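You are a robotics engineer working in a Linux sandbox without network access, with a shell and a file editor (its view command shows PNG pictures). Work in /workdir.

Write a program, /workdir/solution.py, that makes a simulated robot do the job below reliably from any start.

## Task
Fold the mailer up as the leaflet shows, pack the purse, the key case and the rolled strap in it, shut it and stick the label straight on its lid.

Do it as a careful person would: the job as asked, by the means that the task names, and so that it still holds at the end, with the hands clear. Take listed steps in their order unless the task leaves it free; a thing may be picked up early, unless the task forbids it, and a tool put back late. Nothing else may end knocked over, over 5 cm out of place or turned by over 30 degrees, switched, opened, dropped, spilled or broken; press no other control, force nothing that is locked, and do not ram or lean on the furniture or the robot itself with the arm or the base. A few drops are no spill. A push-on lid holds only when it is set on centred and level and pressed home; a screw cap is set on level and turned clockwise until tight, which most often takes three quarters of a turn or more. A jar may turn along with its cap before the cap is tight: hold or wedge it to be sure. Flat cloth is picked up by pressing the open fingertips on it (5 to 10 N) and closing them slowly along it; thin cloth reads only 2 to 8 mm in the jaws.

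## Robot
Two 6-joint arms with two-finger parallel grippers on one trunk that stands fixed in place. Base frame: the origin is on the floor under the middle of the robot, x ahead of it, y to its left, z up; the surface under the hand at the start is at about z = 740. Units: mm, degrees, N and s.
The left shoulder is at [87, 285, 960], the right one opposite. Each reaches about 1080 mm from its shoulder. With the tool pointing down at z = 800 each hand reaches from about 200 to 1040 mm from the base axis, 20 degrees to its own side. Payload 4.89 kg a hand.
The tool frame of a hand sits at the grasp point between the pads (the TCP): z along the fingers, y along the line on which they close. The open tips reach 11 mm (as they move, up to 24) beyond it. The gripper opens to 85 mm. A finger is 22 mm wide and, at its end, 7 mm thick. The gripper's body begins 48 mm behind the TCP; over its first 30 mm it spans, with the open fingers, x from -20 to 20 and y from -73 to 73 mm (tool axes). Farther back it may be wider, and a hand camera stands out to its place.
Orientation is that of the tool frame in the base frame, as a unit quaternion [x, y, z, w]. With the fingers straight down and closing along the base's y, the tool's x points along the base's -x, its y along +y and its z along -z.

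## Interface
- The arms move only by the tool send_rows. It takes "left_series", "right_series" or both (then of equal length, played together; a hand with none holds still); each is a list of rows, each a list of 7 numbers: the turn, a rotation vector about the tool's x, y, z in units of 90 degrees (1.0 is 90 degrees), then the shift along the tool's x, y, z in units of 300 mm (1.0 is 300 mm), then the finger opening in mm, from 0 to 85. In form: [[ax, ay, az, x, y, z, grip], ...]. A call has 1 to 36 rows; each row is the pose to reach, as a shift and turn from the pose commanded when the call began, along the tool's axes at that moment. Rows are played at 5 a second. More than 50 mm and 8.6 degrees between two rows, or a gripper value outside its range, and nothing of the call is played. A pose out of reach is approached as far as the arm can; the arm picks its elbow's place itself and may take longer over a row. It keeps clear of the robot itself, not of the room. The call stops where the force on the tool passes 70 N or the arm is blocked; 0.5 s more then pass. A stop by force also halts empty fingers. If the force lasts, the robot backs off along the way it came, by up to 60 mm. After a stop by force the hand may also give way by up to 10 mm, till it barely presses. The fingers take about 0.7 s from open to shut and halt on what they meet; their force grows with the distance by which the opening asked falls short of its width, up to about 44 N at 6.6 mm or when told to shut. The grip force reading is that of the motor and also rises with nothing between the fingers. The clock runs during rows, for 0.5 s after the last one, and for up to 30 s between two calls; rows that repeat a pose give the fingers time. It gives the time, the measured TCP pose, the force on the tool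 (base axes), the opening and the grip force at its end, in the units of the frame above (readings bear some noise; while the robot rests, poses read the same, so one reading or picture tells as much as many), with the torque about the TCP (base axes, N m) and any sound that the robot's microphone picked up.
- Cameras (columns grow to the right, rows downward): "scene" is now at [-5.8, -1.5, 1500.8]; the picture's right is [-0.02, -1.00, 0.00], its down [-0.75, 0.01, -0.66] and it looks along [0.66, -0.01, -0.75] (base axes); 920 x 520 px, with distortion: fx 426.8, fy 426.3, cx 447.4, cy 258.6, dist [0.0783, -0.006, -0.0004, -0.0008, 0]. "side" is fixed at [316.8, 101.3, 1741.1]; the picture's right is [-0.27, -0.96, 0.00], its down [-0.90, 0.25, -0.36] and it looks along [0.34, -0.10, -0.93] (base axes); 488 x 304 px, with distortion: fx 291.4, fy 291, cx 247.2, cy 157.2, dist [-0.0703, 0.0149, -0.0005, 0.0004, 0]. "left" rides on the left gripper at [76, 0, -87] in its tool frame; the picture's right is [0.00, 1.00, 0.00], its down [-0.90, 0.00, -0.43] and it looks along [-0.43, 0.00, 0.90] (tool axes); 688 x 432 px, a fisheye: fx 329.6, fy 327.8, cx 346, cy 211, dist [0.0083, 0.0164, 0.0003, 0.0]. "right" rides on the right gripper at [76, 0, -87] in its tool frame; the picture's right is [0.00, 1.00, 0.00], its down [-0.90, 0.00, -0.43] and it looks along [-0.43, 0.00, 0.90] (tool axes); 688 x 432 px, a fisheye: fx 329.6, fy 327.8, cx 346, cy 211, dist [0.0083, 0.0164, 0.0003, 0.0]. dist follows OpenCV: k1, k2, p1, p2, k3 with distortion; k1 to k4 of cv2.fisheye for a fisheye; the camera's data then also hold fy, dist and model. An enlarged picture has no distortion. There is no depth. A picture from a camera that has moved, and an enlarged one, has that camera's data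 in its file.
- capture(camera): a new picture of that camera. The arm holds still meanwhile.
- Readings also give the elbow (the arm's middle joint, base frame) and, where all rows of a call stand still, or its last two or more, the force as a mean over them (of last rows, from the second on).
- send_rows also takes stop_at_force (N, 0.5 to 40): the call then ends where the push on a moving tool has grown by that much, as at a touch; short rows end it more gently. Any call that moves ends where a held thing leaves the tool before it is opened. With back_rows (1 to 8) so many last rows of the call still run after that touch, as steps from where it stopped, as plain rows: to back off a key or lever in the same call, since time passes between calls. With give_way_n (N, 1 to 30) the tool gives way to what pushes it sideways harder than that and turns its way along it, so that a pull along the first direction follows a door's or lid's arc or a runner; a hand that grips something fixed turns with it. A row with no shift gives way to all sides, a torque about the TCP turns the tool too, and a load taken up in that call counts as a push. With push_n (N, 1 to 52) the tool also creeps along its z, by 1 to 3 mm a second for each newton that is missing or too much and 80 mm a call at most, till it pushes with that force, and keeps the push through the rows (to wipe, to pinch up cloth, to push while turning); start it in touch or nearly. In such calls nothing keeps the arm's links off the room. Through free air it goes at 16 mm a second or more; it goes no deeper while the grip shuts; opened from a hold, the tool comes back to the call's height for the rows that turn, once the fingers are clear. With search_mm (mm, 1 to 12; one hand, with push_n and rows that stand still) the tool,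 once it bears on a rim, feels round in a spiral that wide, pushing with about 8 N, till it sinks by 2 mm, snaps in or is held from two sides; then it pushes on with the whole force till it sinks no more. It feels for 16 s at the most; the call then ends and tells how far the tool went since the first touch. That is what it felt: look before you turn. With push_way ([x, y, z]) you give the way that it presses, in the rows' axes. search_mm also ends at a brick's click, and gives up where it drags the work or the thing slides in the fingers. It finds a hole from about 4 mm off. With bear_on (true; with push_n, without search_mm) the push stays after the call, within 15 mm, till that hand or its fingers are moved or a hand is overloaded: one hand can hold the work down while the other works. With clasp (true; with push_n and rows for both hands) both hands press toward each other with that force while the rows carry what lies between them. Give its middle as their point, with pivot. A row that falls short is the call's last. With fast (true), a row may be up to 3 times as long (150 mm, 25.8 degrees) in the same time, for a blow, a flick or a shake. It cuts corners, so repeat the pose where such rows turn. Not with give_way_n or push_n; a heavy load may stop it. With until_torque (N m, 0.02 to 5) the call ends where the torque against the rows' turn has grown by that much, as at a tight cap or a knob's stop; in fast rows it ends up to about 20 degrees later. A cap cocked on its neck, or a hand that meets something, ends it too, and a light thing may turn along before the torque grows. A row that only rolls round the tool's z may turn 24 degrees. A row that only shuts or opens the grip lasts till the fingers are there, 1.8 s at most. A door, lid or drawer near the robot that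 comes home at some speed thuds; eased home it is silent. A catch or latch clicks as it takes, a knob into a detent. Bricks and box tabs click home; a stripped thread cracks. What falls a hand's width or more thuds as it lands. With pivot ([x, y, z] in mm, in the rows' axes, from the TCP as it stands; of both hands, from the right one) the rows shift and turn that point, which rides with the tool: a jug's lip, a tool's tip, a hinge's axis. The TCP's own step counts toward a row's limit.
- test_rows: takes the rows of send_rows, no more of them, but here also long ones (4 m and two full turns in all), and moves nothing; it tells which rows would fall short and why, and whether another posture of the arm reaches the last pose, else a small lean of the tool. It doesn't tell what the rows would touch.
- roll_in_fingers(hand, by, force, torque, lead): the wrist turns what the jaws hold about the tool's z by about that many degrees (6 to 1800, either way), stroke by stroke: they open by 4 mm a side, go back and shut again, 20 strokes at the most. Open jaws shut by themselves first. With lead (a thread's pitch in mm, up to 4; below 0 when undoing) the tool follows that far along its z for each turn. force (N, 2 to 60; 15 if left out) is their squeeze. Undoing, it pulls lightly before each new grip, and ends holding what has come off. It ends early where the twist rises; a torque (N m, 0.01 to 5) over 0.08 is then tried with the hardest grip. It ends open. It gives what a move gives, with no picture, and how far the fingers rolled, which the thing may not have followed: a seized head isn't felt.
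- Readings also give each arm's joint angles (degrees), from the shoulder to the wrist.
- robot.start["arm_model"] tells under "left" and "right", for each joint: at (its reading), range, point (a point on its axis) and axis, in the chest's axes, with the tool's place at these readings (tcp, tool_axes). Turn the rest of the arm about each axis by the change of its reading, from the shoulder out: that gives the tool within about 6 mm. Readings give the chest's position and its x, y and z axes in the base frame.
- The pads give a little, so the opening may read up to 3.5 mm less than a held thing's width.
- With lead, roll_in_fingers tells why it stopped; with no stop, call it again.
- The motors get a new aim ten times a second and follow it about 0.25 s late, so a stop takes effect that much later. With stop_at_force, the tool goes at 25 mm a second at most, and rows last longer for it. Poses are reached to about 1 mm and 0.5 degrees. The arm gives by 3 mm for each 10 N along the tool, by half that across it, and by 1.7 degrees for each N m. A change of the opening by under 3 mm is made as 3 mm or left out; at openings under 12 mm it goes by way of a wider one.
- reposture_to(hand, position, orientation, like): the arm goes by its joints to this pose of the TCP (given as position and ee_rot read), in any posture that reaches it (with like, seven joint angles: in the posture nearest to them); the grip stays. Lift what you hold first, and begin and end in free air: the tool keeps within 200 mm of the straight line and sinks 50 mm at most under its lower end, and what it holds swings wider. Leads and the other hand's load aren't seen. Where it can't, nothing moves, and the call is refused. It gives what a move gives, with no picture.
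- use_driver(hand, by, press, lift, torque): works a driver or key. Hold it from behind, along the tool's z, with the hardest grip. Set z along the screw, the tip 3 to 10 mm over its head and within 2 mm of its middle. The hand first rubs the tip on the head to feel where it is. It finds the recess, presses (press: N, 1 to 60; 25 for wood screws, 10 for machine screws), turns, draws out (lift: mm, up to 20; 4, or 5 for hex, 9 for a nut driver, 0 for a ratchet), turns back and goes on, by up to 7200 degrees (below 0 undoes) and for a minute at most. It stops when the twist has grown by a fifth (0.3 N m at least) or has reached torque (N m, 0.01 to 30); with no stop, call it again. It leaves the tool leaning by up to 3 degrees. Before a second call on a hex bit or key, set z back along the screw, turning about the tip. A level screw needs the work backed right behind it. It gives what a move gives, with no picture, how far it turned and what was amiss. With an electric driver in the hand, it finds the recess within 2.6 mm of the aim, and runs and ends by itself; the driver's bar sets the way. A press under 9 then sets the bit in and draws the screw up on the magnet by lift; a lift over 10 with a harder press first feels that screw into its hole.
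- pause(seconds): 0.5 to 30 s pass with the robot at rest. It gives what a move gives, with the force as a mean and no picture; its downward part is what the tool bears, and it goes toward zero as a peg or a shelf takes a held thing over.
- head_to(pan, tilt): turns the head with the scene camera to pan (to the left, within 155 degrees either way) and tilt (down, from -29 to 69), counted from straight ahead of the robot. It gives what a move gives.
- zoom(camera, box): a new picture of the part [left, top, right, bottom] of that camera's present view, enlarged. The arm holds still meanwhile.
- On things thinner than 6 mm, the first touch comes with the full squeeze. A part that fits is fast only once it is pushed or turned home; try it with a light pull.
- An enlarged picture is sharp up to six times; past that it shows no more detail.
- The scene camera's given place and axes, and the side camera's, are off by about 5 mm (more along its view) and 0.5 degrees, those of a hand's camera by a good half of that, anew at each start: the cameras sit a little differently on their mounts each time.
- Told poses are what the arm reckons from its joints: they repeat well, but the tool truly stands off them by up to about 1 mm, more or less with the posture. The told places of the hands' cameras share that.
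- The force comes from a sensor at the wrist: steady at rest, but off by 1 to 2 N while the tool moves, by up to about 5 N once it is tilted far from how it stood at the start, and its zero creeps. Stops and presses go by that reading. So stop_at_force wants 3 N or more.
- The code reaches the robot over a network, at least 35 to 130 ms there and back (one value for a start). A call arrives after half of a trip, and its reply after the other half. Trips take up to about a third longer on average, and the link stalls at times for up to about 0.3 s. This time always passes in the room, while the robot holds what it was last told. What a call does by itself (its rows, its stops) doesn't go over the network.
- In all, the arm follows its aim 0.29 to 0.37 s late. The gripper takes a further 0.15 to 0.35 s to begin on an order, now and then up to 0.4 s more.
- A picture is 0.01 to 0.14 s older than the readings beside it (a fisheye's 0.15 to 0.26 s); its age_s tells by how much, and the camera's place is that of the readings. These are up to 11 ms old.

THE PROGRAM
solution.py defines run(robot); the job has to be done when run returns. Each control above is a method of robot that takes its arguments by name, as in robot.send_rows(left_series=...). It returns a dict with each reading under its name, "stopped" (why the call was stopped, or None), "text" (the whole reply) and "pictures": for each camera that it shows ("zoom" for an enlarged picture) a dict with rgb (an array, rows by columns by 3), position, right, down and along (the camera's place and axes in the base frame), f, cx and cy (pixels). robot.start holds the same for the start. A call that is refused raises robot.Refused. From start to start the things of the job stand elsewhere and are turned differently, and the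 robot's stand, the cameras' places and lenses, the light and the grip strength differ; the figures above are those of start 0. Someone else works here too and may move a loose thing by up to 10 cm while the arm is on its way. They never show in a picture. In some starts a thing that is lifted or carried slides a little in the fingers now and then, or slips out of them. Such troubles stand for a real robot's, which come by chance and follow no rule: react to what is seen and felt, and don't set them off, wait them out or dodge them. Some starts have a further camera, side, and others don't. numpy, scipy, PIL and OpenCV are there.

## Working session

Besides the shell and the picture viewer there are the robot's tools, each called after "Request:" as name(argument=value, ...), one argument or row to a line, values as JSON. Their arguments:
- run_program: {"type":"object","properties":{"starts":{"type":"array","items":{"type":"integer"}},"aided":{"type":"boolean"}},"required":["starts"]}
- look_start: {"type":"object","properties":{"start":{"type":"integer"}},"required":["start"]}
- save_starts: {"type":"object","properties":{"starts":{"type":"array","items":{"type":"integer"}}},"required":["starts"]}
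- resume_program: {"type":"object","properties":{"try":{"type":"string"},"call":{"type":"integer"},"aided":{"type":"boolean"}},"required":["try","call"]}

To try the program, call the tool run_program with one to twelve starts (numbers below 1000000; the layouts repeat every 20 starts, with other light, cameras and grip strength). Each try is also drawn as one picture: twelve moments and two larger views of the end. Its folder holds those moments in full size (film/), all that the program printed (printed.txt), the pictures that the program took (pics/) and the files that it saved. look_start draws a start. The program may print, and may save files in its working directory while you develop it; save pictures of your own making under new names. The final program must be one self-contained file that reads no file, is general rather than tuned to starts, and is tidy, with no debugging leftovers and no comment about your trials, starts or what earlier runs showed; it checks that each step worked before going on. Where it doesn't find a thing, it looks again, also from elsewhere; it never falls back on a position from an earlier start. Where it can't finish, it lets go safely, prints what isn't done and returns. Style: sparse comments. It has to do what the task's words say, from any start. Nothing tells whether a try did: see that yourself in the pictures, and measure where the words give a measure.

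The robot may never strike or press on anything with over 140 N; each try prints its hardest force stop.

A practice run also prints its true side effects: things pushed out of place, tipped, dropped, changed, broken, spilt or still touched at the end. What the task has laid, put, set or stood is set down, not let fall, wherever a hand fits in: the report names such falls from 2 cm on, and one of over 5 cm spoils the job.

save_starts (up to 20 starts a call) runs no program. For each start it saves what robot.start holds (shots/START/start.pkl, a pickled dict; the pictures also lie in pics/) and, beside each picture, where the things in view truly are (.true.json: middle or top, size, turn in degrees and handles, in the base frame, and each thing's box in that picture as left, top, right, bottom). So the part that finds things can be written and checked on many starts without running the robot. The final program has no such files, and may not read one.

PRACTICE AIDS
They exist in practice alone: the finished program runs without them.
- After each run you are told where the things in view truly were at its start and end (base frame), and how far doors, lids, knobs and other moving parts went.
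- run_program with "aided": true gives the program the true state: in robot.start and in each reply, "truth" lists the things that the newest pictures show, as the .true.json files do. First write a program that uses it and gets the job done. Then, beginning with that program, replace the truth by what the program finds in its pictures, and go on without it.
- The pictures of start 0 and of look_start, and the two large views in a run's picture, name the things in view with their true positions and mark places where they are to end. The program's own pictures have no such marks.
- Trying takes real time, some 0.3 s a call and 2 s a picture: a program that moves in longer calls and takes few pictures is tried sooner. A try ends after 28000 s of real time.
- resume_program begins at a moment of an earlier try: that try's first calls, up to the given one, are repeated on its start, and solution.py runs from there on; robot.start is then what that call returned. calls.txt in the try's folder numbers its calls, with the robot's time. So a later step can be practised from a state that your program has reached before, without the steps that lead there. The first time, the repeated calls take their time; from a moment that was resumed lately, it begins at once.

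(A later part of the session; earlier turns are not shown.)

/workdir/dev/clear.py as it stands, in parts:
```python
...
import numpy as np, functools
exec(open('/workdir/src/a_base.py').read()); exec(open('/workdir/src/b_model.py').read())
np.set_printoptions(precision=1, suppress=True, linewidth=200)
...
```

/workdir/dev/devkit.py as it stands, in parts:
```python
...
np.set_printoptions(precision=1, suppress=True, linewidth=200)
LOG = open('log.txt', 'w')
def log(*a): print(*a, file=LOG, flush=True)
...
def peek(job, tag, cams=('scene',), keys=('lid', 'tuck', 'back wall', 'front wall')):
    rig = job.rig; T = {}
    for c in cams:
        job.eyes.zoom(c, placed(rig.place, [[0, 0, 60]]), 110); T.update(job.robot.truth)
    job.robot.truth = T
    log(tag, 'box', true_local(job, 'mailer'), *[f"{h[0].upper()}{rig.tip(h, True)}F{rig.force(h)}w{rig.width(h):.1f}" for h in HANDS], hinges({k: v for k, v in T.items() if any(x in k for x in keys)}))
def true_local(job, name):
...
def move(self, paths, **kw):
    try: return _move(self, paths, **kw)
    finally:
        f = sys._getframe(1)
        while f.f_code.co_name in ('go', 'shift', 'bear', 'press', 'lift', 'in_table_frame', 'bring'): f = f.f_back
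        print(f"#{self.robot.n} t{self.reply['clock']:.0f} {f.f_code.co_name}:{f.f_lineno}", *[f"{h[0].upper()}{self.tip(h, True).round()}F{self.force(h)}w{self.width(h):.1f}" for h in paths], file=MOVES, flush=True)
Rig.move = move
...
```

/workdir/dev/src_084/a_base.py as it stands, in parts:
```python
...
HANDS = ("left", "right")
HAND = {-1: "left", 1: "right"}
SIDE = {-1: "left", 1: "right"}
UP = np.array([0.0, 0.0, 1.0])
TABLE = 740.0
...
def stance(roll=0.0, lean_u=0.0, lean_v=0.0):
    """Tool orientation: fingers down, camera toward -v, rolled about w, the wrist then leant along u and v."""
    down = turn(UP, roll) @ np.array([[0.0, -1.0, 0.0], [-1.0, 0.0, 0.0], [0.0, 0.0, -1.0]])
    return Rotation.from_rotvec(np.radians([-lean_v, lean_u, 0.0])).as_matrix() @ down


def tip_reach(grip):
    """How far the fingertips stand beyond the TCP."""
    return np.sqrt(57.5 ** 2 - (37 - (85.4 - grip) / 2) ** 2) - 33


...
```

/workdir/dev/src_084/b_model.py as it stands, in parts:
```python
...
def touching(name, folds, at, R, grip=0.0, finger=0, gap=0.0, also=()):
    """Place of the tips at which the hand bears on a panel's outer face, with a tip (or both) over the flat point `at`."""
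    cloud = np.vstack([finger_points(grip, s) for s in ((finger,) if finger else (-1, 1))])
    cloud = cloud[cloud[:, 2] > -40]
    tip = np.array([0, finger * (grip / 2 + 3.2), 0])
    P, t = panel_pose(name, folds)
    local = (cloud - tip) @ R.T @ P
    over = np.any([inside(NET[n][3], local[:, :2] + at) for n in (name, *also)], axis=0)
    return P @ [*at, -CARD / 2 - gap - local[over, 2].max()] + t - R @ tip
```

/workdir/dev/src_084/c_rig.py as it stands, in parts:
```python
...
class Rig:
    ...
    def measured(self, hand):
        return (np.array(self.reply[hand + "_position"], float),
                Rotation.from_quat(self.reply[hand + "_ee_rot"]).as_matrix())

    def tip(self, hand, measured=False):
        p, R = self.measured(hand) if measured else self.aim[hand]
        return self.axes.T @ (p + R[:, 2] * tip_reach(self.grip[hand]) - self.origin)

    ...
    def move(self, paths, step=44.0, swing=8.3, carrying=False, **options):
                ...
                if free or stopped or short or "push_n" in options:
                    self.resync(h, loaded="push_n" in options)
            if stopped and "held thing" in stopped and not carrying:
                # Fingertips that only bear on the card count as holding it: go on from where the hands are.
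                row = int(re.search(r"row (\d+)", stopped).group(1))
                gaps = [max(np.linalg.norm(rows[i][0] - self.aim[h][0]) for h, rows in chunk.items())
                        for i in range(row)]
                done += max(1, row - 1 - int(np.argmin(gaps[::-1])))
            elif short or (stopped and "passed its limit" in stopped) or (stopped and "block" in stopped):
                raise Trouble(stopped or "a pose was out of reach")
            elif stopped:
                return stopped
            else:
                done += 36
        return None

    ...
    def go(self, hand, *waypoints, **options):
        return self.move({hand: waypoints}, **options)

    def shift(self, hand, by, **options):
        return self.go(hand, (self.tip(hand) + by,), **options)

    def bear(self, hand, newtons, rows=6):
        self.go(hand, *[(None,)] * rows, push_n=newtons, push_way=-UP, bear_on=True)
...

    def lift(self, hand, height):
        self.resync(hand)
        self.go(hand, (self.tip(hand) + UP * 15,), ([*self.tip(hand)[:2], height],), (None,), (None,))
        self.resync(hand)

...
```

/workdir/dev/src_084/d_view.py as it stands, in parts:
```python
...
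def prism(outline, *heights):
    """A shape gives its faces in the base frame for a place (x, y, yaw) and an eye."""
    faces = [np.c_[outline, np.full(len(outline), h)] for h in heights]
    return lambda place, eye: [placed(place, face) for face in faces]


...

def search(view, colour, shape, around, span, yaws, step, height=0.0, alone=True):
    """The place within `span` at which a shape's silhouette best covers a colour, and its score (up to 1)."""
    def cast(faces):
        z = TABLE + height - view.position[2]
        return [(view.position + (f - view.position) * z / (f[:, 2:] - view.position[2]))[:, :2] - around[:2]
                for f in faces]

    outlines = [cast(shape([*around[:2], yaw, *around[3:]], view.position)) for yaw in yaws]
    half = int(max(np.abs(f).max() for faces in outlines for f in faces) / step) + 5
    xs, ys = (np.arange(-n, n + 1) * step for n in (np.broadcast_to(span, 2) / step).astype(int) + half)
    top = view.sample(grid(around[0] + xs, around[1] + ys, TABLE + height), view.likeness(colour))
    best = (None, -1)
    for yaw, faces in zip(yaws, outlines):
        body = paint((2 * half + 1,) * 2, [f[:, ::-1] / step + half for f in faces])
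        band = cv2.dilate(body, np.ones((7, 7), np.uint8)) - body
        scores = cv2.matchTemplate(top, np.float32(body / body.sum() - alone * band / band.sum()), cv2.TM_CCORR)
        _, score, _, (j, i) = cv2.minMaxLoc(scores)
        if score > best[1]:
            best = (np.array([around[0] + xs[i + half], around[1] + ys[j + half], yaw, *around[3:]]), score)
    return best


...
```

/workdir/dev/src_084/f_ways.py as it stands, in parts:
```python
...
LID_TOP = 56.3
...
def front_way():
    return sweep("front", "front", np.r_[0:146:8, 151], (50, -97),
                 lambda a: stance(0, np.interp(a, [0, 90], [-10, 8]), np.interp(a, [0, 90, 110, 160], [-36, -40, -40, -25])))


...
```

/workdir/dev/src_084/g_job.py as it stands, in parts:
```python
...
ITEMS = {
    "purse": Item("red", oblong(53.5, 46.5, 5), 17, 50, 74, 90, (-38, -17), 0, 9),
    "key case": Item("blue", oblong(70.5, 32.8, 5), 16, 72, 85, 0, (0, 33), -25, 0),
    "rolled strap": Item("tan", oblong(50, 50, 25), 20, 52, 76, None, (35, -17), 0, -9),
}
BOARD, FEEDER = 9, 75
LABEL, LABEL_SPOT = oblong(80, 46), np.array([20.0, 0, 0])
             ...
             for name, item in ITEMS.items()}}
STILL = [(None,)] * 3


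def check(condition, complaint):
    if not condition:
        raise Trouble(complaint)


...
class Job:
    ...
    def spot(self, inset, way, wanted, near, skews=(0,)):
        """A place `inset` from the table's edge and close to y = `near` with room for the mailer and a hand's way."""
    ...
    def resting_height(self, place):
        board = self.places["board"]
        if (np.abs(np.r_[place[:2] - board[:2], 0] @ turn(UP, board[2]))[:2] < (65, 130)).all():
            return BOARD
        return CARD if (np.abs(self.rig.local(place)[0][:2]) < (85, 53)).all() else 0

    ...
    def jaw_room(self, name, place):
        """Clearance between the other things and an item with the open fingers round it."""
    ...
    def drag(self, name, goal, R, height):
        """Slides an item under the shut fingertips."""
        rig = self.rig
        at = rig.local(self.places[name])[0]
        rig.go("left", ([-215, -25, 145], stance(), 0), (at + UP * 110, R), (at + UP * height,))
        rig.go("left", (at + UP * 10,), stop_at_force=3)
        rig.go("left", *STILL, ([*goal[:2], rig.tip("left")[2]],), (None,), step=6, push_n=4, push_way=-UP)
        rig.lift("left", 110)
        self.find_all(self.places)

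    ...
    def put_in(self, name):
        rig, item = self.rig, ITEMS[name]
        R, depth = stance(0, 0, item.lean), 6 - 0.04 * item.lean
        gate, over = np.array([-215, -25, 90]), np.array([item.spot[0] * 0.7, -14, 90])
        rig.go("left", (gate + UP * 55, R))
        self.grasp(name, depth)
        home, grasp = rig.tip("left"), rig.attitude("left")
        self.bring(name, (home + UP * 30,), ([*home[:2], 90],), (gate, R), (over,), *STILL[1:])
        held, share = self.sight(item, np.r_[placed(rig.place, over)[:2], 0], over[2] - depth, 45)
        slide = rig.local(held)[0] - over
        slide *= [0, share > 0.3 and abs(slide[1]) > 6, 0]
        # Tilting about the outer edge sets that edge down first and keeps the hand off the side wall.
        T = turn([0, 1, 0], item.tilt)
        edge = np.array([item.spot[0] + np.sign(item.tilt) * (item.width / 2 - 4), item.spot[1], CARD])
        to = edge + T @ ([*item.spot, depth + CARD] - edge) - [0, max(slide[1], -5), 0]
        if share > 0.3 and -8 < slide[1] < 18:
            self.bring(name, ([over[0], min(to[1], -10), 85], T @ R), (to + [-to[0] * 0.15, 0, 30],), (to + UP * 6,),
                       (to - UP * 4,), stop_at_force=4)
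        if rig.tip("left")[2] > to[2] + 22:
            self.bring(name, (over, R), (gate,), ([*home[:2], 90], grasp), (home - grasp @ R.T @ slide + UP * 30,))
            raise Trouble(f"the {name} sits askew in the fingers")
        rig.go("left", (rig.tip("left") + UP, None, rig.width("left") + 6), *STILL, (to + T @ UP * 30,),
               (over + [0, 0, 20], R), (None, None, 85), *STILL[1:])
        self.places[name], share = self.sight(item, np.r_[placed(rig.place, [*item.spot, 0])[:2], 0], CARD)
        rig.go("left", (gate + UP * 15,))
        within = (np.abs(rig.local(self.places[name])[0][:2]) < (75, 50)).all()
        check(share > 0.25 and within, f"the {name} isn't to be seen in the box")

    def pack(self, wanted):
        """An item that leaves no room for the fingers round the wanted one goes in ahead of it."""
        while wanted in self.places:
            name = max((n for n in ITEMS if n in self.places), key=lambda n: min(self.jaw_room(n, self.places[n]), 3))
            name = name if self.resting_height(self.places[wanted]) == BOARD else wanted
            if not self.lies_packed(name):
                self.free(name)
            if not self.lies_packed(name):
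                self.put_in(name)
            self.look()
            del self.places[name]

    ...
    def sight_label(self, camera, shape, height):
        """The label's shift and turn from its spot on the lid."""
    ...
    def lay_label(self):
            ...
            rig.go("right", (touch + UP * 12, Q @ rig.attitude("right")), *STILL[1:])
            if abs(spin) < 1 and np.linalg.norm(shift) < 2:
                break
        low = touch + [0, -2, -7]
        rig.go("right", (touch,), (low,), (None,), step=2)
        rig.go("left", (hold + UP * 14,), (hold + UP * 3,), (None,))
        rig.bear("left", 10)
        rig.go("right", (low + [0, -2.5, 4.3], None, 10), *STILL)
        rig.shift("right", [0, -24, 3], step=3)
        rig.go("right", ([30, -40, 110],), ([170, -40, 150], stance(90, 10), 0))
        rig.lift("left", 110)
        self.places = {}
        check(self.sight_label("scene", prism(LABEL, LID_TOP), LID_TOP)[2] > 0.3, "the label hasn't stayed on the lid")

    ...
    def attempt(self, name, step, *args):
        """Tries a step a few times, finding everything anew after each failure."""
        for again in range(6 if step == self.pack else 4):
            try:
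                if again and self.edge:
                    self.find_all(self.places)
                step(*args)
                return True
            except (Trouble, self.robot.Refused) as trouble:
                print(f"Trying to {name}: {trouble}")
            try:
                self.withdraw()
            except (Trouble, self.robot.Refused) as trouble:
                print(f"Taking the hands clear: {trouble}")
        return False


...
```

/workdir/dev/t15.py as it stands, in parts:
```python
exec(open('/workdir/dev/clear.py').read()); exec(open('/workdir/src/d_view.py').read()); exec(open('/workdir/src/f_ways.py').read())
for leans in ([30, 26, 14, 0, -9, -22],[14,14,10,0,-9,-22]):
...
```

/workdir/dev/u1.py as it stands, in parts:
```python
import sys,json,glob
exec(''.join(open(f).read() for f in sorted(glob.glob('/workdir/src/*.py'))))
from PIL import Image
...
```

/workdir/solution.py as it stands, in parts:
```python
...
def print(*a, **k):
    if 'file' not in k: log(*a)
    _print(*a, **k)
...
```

```bash
cd /workdir && python3 - <<'E'
def edit(f,*pairs):
    p='/workdir/src/'+f; s=open(p).read()
    for a,b in pairs:
        assert a in s,(f,a); s=s.replace(a,b)
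    open(p,'w').write(s)
edit('a_base.py',('HAND = {-1: "left", 1: "right"}\nSIDE = {-1: "left", 1: "right"}\n','HAND = SIDE = {-1: "left", 1: "right"}\n'))
edit('b_model.py',('"""Place of the tips at which the hand bears on a panel\'s outer face, with a tip (or both) over the flat point `at`."""','"""Where the tips are when the hand bears on a panel\'s outer face, one tip (or both) over the flat point `at`."""'))
edit('c_rig.py',('''    def tip(self, hand, measured=False):
        p, R = self.measured(hand) if measured else self.aim[hand]
''','''    def tip(self, hand):
        p, R = self.aim[hand]
'''),('''    def shift(self, hand, by, **options):
        return self.go(hand, (self.tip(hand) + by,), **options)

''',''),('elif short or (stopped and "passed its limit" in stopped) or (stopped and "block" in stopped):','elif short or re.search("passed its limit|block", stopped or ""):'))
edit('d_view.py',(', height=0.0, alone=True):',', height):'),('alone * band','band'))
edit('f_ways.py',('''                 lambda a: stance(0, np.interp(a, [0, 90], [-10, 8]), np.interp(a, [0, 90, 110, 160], [-36, -40, -40, -25])))''','''                 lambda a: stance(0, np.interp(a, [0, 90], [-10, 8]),
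                                  np.interp(a, [0, 90, 110, 160], [-36, -40, -40, -25])))'''))
edit('g_job.py',('rig.shift("right", [0, -24, 3], step=3)','rig.go("right", (rig.tip("right") + [0, -24, 3],), step=3)'),
 ('''        check(self.sight_label("scene", prism(LABEL, LID_TOP), LID_TOP)[2] > 0.3, "the label hasn't stayed on the lid")''','''        share = self.sight_label("scene", prism(LABEL, LID_TOP), LID_TOP)[2]
        check(share > 0.27, "the label hasn't stayed on the lid")'''),
 ('except (Trouble, self.robot.Refused) as trouble:','except Exception as trouble:'),
 ('STILL = [(None,)] * 3\n','STILL = [(None,)] * 3\nGATE = np.array([-215, -25, 90.0])  # on the way from the board to the box, clear of the lid\'s wing\n'),
 ('''        gate, over = np.array([-215, -25, 90]), np.array([item.spot[0] * 0.7, -14, 90])''','''        over = np.array([item.spot[0] * 0.7, -14, 90])'''),
 ('(gate','(GATE'),('([-215, -25, 145], stance(), 0)','(GATE + UP * 55, stance(), 0)'),
 ('''            name = max((n for n in ITEMS if n in self.places), key=lambda n: min(self.jaw_room(n, self.places[n]), 3))
            name = name if self.resting_height(self.places[wanted]) == BOARD else wanted
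''','''            name = wanted
            if self.resting_height(self.places[wanted]) == BOARD:
                waiting = [n for n in ITEMS if n in self.places]
                name = max(waiting, key=lambda n: min(self.jaw_room(n, self.places[n]), 3))
'''))
p='/workdir/dev/devkit.py'; s=open(p).read()
s=s.replace("rig.tip(h, True)","mtip(rig, h)").replace("self.tip(h, True)","mtip(self, h)").replace("LOG = open","def mtip(r, h):\n    p, R = r.measured(h); return r.axes.T @ (p + R[:, 2] * tip_reach(r.grip[h]) - r.origin)\nLOG = open",1)
open(p,'w').write(s)
E
cat src/*.py > solution.py; python3 -c "import solution"; awk 'length>120{print FNR": "length}' solution.py; grep -n 'gate\|search(' solution.py | cut -c1-150; grep -n '#' solution.py | grep -v -- '-----'; python3 dev/mont.py pics/m.png 4 350 $(for r in 141008 163019 174000 185004 196011 207014 218017 64002; do ls runs/084_start$r/pics/*zoom.png | tail -1; done)
```

```text
216:                row = int(re.search(r"row (\d+)", stopped).group(1))
220:            elif short or re.search("passed its limit|block", stopped or ""):
386:def search(view, colour, shape, around, span, yaws, step, height):
549:            rough = search(view, "green", blank, place, 48, place[2] + np.r_[-4:5:2], 3, CARD)[0]
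795:            place, score = search(view, colour, shape, np.array([680, 0, 0]), (350, 620), yaws, 4, height)
815:            rough = search(view, "green", shapes[0], prior, 120, prior[2] + np.arange(-30, 31, 3), 4, CARD)[0]
1056:        rough = search(view, item.colour, shape, place, span, np.arange(-180, 0, 6), 2.5, rest + 10)[0]
1259:        rough = search(view, "white", shape, spot, 30, spot[2] + np.arange(-30, 31, 3), 1.5, height)[0]
215:                # Fingertips that only bear on the card count as holding it: go on from where the hands are.
261:# log(red / green) and log(blue / green) of the colours on the table
534:        # Unknowns: a small error for each look, one for each mount, the blank's place and each look's edge blur.
738:# name: colour, shape, height at which it is sought, least score
744:GATE = np.array([-215, -25, 90.0])  # on the way from the board to the box, clear of the lid's wing
1010:        # Where the table is near, the wrist clears its own shoulder only close to the middle.
1132:        # Tilting about the outer edge sets that edge down first and keeps the hand off the side wall.
```

View /workdir/pics/m.png

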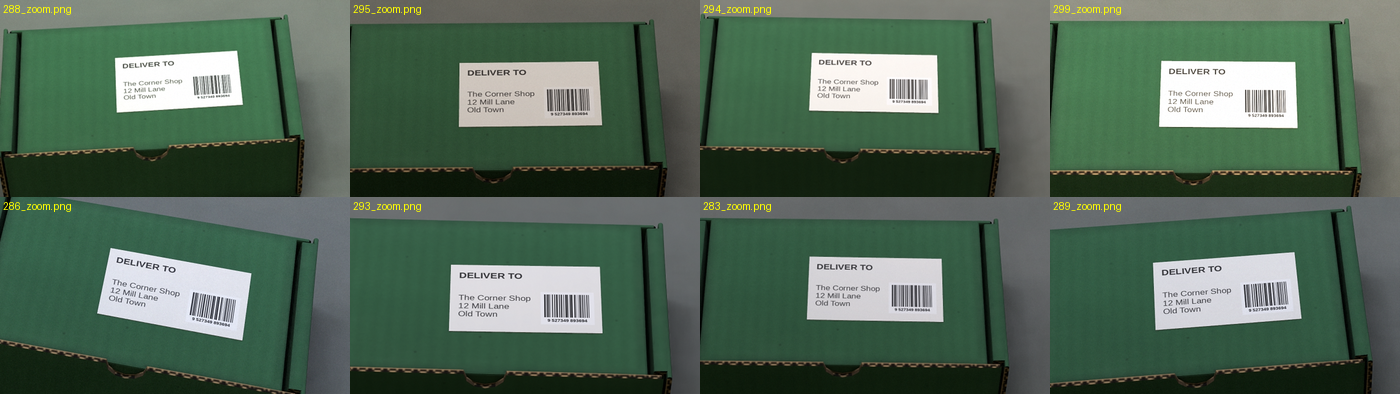

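```bash
cd /workdir && cat src/*.py | diff - solution.py && echo same && wc -l solution.py && python3 -c "import solution; print('ok')" && ls runs | tail -3
```

```text
same
1387 solution.py
ok
084_start207014
084_start218017
084_start64002
```

```bash
cd /workdir && cat src/a_base.py src/b_model.py src/c_rig.py
```

```text
"""Fold a roll-end mailer, pack it, shut it and label it with two arms.

Work is planned in the mailer's frame: u to the right, v toward the lid, w up from the table.
"""
import copy
import re
from collections import namedtuple

import cv2
import numpy as np
from scipy.spatial.transform import Rotation

HANDS = ("left", "right")
HAND = SIDE = {-1: "left", 1: "right"}
UP = np.array([0.0, 0.0, 1.0])
TABLE = 740.0


class Trouble(Exception):
    pass


def unit(v):
    v = np.asarray(v, float)
    return v / np.linalg.norm(v)


def turn(axis, degrees):
    return cv2.Rodrigues(unit(axis) * np.radians(degrees))[0]


def wrap(degrees, period=360.0):
    return (degrees + period / 2) % period - period / 2


def stance(roll=0.0, lean_u=0.0, lean_v=0.0):
    """Tool orientation: fingers down, camera toward -v, rolled about w, the wrist then leant along u and v."""
    down = turn(UP, roll) @ np.array([[0.0, -1.0, 0.0], [-1.0, 0.0, 0.0], [0.0, 0.0, -1.0]])
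    return Rotation.from_rotvec(np.radians([-lean_v, lean_u, 0.0])).as_matrix() @ down


def tip_reach(grip):
    """How far the fingertips stand beyond the TCP."""
    return np.sqrt(57.5 ** 2 - (37 - (85.4 - grip) / 2) ** 2) - 33


def finger_points(grip, side):
    """Points on one finger and its links, in tool axes from the middle between the tips."""
    depths = np.r_[0, 0.7, 1.5, 3, 5, 6, 7:95:1.5]
    outer = np.interp(depths, [0, 6, 7, 39, 49, 94], [grip / 2 + 6.5, grip / 2 + 6.5, grip / 2 + 13, grip / 2 + 13,
                                                      30 + 0.42 * grip, 62 + 0.13 * grip])
    wide = np.interp(depths, [0, 0.7, 1.5, 3, 5, 39, 44, 69, 94], [6, 8.5, 9.6, 10.6, 11, 11, 13, 19, 28])
    return np.array([[x * w, side * (grip / 2 + y * (o - grip / 2)), -d]
                     for d, o, w in zip(depths, outer, wide) for x in (-1, 0, 1) for y in (0, 0.5, 1)])


def inside(outline, points):
    """Which points lie in a convex outline."""
    edges = np.roll(outline, -1, 0) - outline
    rel = points[:, None, :] - outline
    cross = edges[:, 0] * rel[..., 1] - edges[:, 1] * rel[..., 0]
    return (cross >= 0).all(1) | (cross <= 0).all(1)


# ---------------------------------------------------------------- the mailer

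CARD = 3.0


def mirrored(half):
    return half + [(-u, v) for u, v in half[::-1]]


def build_net():
    """name: (parent, a point of the crease, direction away from the crease, outline), all as the blank lies flat."""
    net = {
        "floor": (None, (0, 0), (0, 1), mirrored([(93.3, -54), (93.3, 54)])),
        "front": ("floor", (0, -54), (0, -1), mirrored([(89.9, -108.8), (89.9, -54)])),
        "back": ("floor", (0, 54), (0, 1), mirrored([(89.9, 54), (89.9, 109)])),
        "lid": ("back", (0, 109), (0, 1), mirrored([(82, 109), (82, 213.6)])),
        "tuck": ("lid", (0, 213.6), (0, 1), mirrored([(77.3, 213.6), (77.3, 241), (75.4, 249), (70.7, 255.6),
                                                      (63.8, 260.2), (55.4, 262.1)])),
    }
    ear = [(89.9, 57.4), (139.7, 57.4), (139.7, 90.6), (115, 104.7), (89.9, 106.8)]
    parts = {
        "front ear": ("front", 89.9, [(u, -v) for u, v in ear]),
        "back ear": ("back", 89.9, ear),
        "outer": ("floor", 93.3, [(93.3, -55), (148.2, -55), (148.2, 55), (93.3, 55)]),
        "top": ("{} outer", 148.2, [(148.2, -51.3), (155.1, -51.3), (155.1, 51.3), (148.2, 51.3)]),
        "inner": ("{} top", 155.1, [(155.1, -51.2), (208, -48.3), (208, 48.3), (155.1, 51.2)]),
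        "wing": ("lid", 82, [(82, 111), (95.5, 115.7), (104.4, 122.3), (113.5, 132.4), (121, 143.4), (127.8, 156),
                             (127.8, 191), (82, 206.7)]),
    }
    for s, side in SIDE.items():
        for name, (parent, crease, outline) in parts.items():
            net[f"{side} {name}"] = (parent.format(side), (s * crease, 0), (s, 0), [(s * u, v) for u, v in outline])
    return {k: (p, np.array([*o, 0.0]), np.array([*d, 0.0]), np.array(e, float)) for k, (p, o, d, e) in net.items()}


NET = build_net()


def panel_pose(name, folds):
    """Rotation and shift that take a panel's flat mid-plane into the mailer's frame."""
    parent, origin, away, _ = NET[name]
    if parent is None:
        return np.eye(3), UP * CARD / 2
    R, t = panel_pose(parent, folds)
    fold = turn(np.cross(away, UP), folds.get(name, 0.0))
    return R @ fold, t + R @ (origin - fold @ origin)


def on_panel(name, folds, u, v, off=0.0):
    R, t = panel_pose(name, folds)
    return R @ [u, v, off] + t


def touching(name, folds, at, R, grip=0.0, finger=0, gap=0.0, also=()):
    """Where the tips are when the hand bears on a panel's outer face, one tip (or both) over the flat point `at`."""
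    cloud = np.vstack([finger_points(grip, s) for s in ((finger,) if finger else (-1, 1))])
    cloud = cloud[cloud[:, 2] > -40]
    tip = np.array([0, finger * (grip / 2 + 3.2), 0])
    P, t = panel_pose(name, folds)
    local = (cloud - tip) @ R.T @ P
    over = np.any([inside(NET[n][3], local[:, :2] + at) for n in (name, *also)], axis=0)
    return P @ [*at, -CARD / 2 - gap - local[over, 2].max()] + t - R @ tip


# ---------------------------------------------------------------- moving the hands

class Rig:
    """Moves the fingertips along waypoints (place, orientation, opening) given in a frame on the table."""

    def __init__(self, robot):
        self.robot = robot
        self.reply = robot.start
        self.clicks = 0
        self.set_frame(0, 0, -90)
        self.aim = {h: self.measured(h) for h in HANDS}
        self.grip = {h: float(np.clip(robot.start[h + "_grip_width"], 0, 85)) for h in HANDS}

    def set_frame(self, x, y, yaw):
        self.place = np.array([x, y, yaw], float)
        self.origin, self.axes = np.array([x, y, TABLE]), turn(UP, yaw)

    def local(self, place):
        """Shift and turn from the frame to a place (x, y, yaw) on the table."""
        return self.axes.T @ np.r_[place[:2] - self.place[:2], 0], wrap(place[2] - self.place[2])

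    def measured(self, hand):
        return (np.array(self.reply[hand + "_position"], float),
                Rotation.from_quat(self.reply[hand + "_ee_rot"]).as_matrix())

    def tip(self, hand):
        p, R = self.aim[hand]
        return self.axes.T @ (p + R[:, 2] * tip_reach(self.grip[hand]) - self.origin)

    def attitude(self, hand):
        return self.axes.T @ self.aim[hand][1]

    def force(self, hand):
        return self.axes.T @ np.array(self.reply[hand + "_force"])

    def width(self, hand):
        return self.reply[hand + "_grip_width"]

    def resync(self, hand, loaded=False):
        p, R = self.measured(hand)
        load = R.T @ np.array(self.reply[hand + "_force"])
        self.aim[hand] = (p - R @ (load * [0.15, 0.15, 0.3]) * loaded, R)

    def rows(self, hand, waypoints, step, swing):
        tip, R, grip = self.tip(hand), self.attitude(hand), self.grip[hand]
        out = []
        for point in waypoints:
            to, R1, grip1 = (*point, None, None)[:3]
            to = tip if to is None else np.asarray(to, float)
            R1 = R if R1 is None else R1
            grip1 = grip if grip1 is None else float(grip1)
            spin = Rotation.from_matrix(R.T @ R1).as_rotvec()
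            span = np.linalg.norm(to - tip) + abs(tip_reach(grip1) - tip_reach(grip))
            n = max(1, int(np.ceil(max(span / step, np.degrees(np.linalg.norm(spin)) / swing) - 1e-6)))
            for f in np.arange(1, n + 1) / n:
                Ri = self.axes @ R @ Rotation.from_rotvec(spin * f).as_matrix()
                g = grip + (grip1 - grip) * f
                out.append((self.origin + self.axes @ (tip + (to - tip) * f) - Ri[:, 2] * tip_reach(g), Ri, g))
            tip, R, grip = to, R1, grip1
        return out

    def series(self, hand, rows):
        p0, R0 = self.aim[hand]
        return [[*(Rotation.from_matrix(R0.T @ R).as_rotvec() / (np.pi / 2)).tolist(),
                 *(R0.T @ (p - p0) / 300).tolist(), float(g)] for p, R, g in rows]

    def move(self, paths, step=44.0, swing=8.3, carrying=False, **options):
        """paths: hand -> waypoints, played together. Returns why the move stopped early, if it did."""
        plans = {h: self.rows(h, w, step, swing) for h, w in paths.items()}
        count = max(map(len, plans.values()))
        for rows in plans.values():
            rows += [rows[-1]] * (count - len(rows))
        if "push_way" in options:
            options["push_way"] = (self.attitude(next(iter(plans))).T @ unit(options["push_way"])).tolist()
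        done = 0
        while done < count:
            chunk = {h: rows[done:done + 36] for h, rows in plans.items()}
            self.note(self.robot.send_rows(**{h + "_series": self.series(h, r) for h, r in chunk.items()}, **options))
            stopped, short = self.reply["stopped"], "out of reach" in self.reply["text"]
            for h, rows in chunk.items():
                self.aim[h], self.grip[h] = rows[-1][:2], rows[-1][2]
                rests = len(rows) > 2 and np.allclose(rows[-1][0], rows[-3][0])
                free = rests and self.tip(h)[2] > 100 and np.linalg.norm(self.force(h)) < 3
                if free or stopped or short or "push_n" in options:
                    self.resync(h, loaded="push_n" in options)
            if stopped and "held thing" in stopped and not carrying:
                # Fingertips that only bear on the card count as holding it: go on from where the hands are.
                row = int(re.search(r"row (\d+)", stopped).group(1))
                gaps = [max(np.linalg.norm(rows[i][0] - self.aim[h][0]) for h, rows in chunk.items())
                        for i in range(row)]
                done += max(1, row - 1 - int(np.argmin(gaps[::-1])))
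            elif short or re.search("passed its limit|block", stopped or ""):
                raise Trouble(stopped or "a pose was out of reach")
            elif stopped:
                return stopped
            else:
                done += 36
        return None

    def note(self, reply):
        self.reply = {**self.reply, **reply}
        self.clicks += sum(line.count("click") for line in reply["text"].splitlines() if line.startswith("heard"))

    def go(self, hand, *waypoints, **options):
        return self.move({hand: waypoints}, **options)

    def bear(self, hand, newtons, rows=6):
        self.go(hand, *[(None,)] * rows, push_n=newtons, push_way=-UP, bear_on=True)

    def press(self, hand, u, v, R, newtons, height=CARD):
        """Holds the card down with the shut fingers."""
        self.go(hand, ([u, v, height + 65], R, 0), ([u, v, height + 17],), ([u, v, height + 3],), (None,))
        self.bear(hand, newtons)

    def lift(self, hand, height):
        self.resync(hand)
        self.go(hand, (self.tip(hand) + UP * 15,), ([*self.tip(hand)[:2], height],), (None,), (None,))
        self.resync(hand)

    def unwind(self, hand, position):
        """Goes by the joints to a place in the base frame, in the posture that the arm began in."""
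        start = self.robot.start
        self.note(self.robot.reposture_to(hand=hand, position=position, orientation=[0, 1, 0, 0],
                                          like=list(start[hand + "_joint angles"])))
        self.resync(hand)

    def wait(self, seconds):
        self.note(self.robot.pause(seconds=seconds))
```

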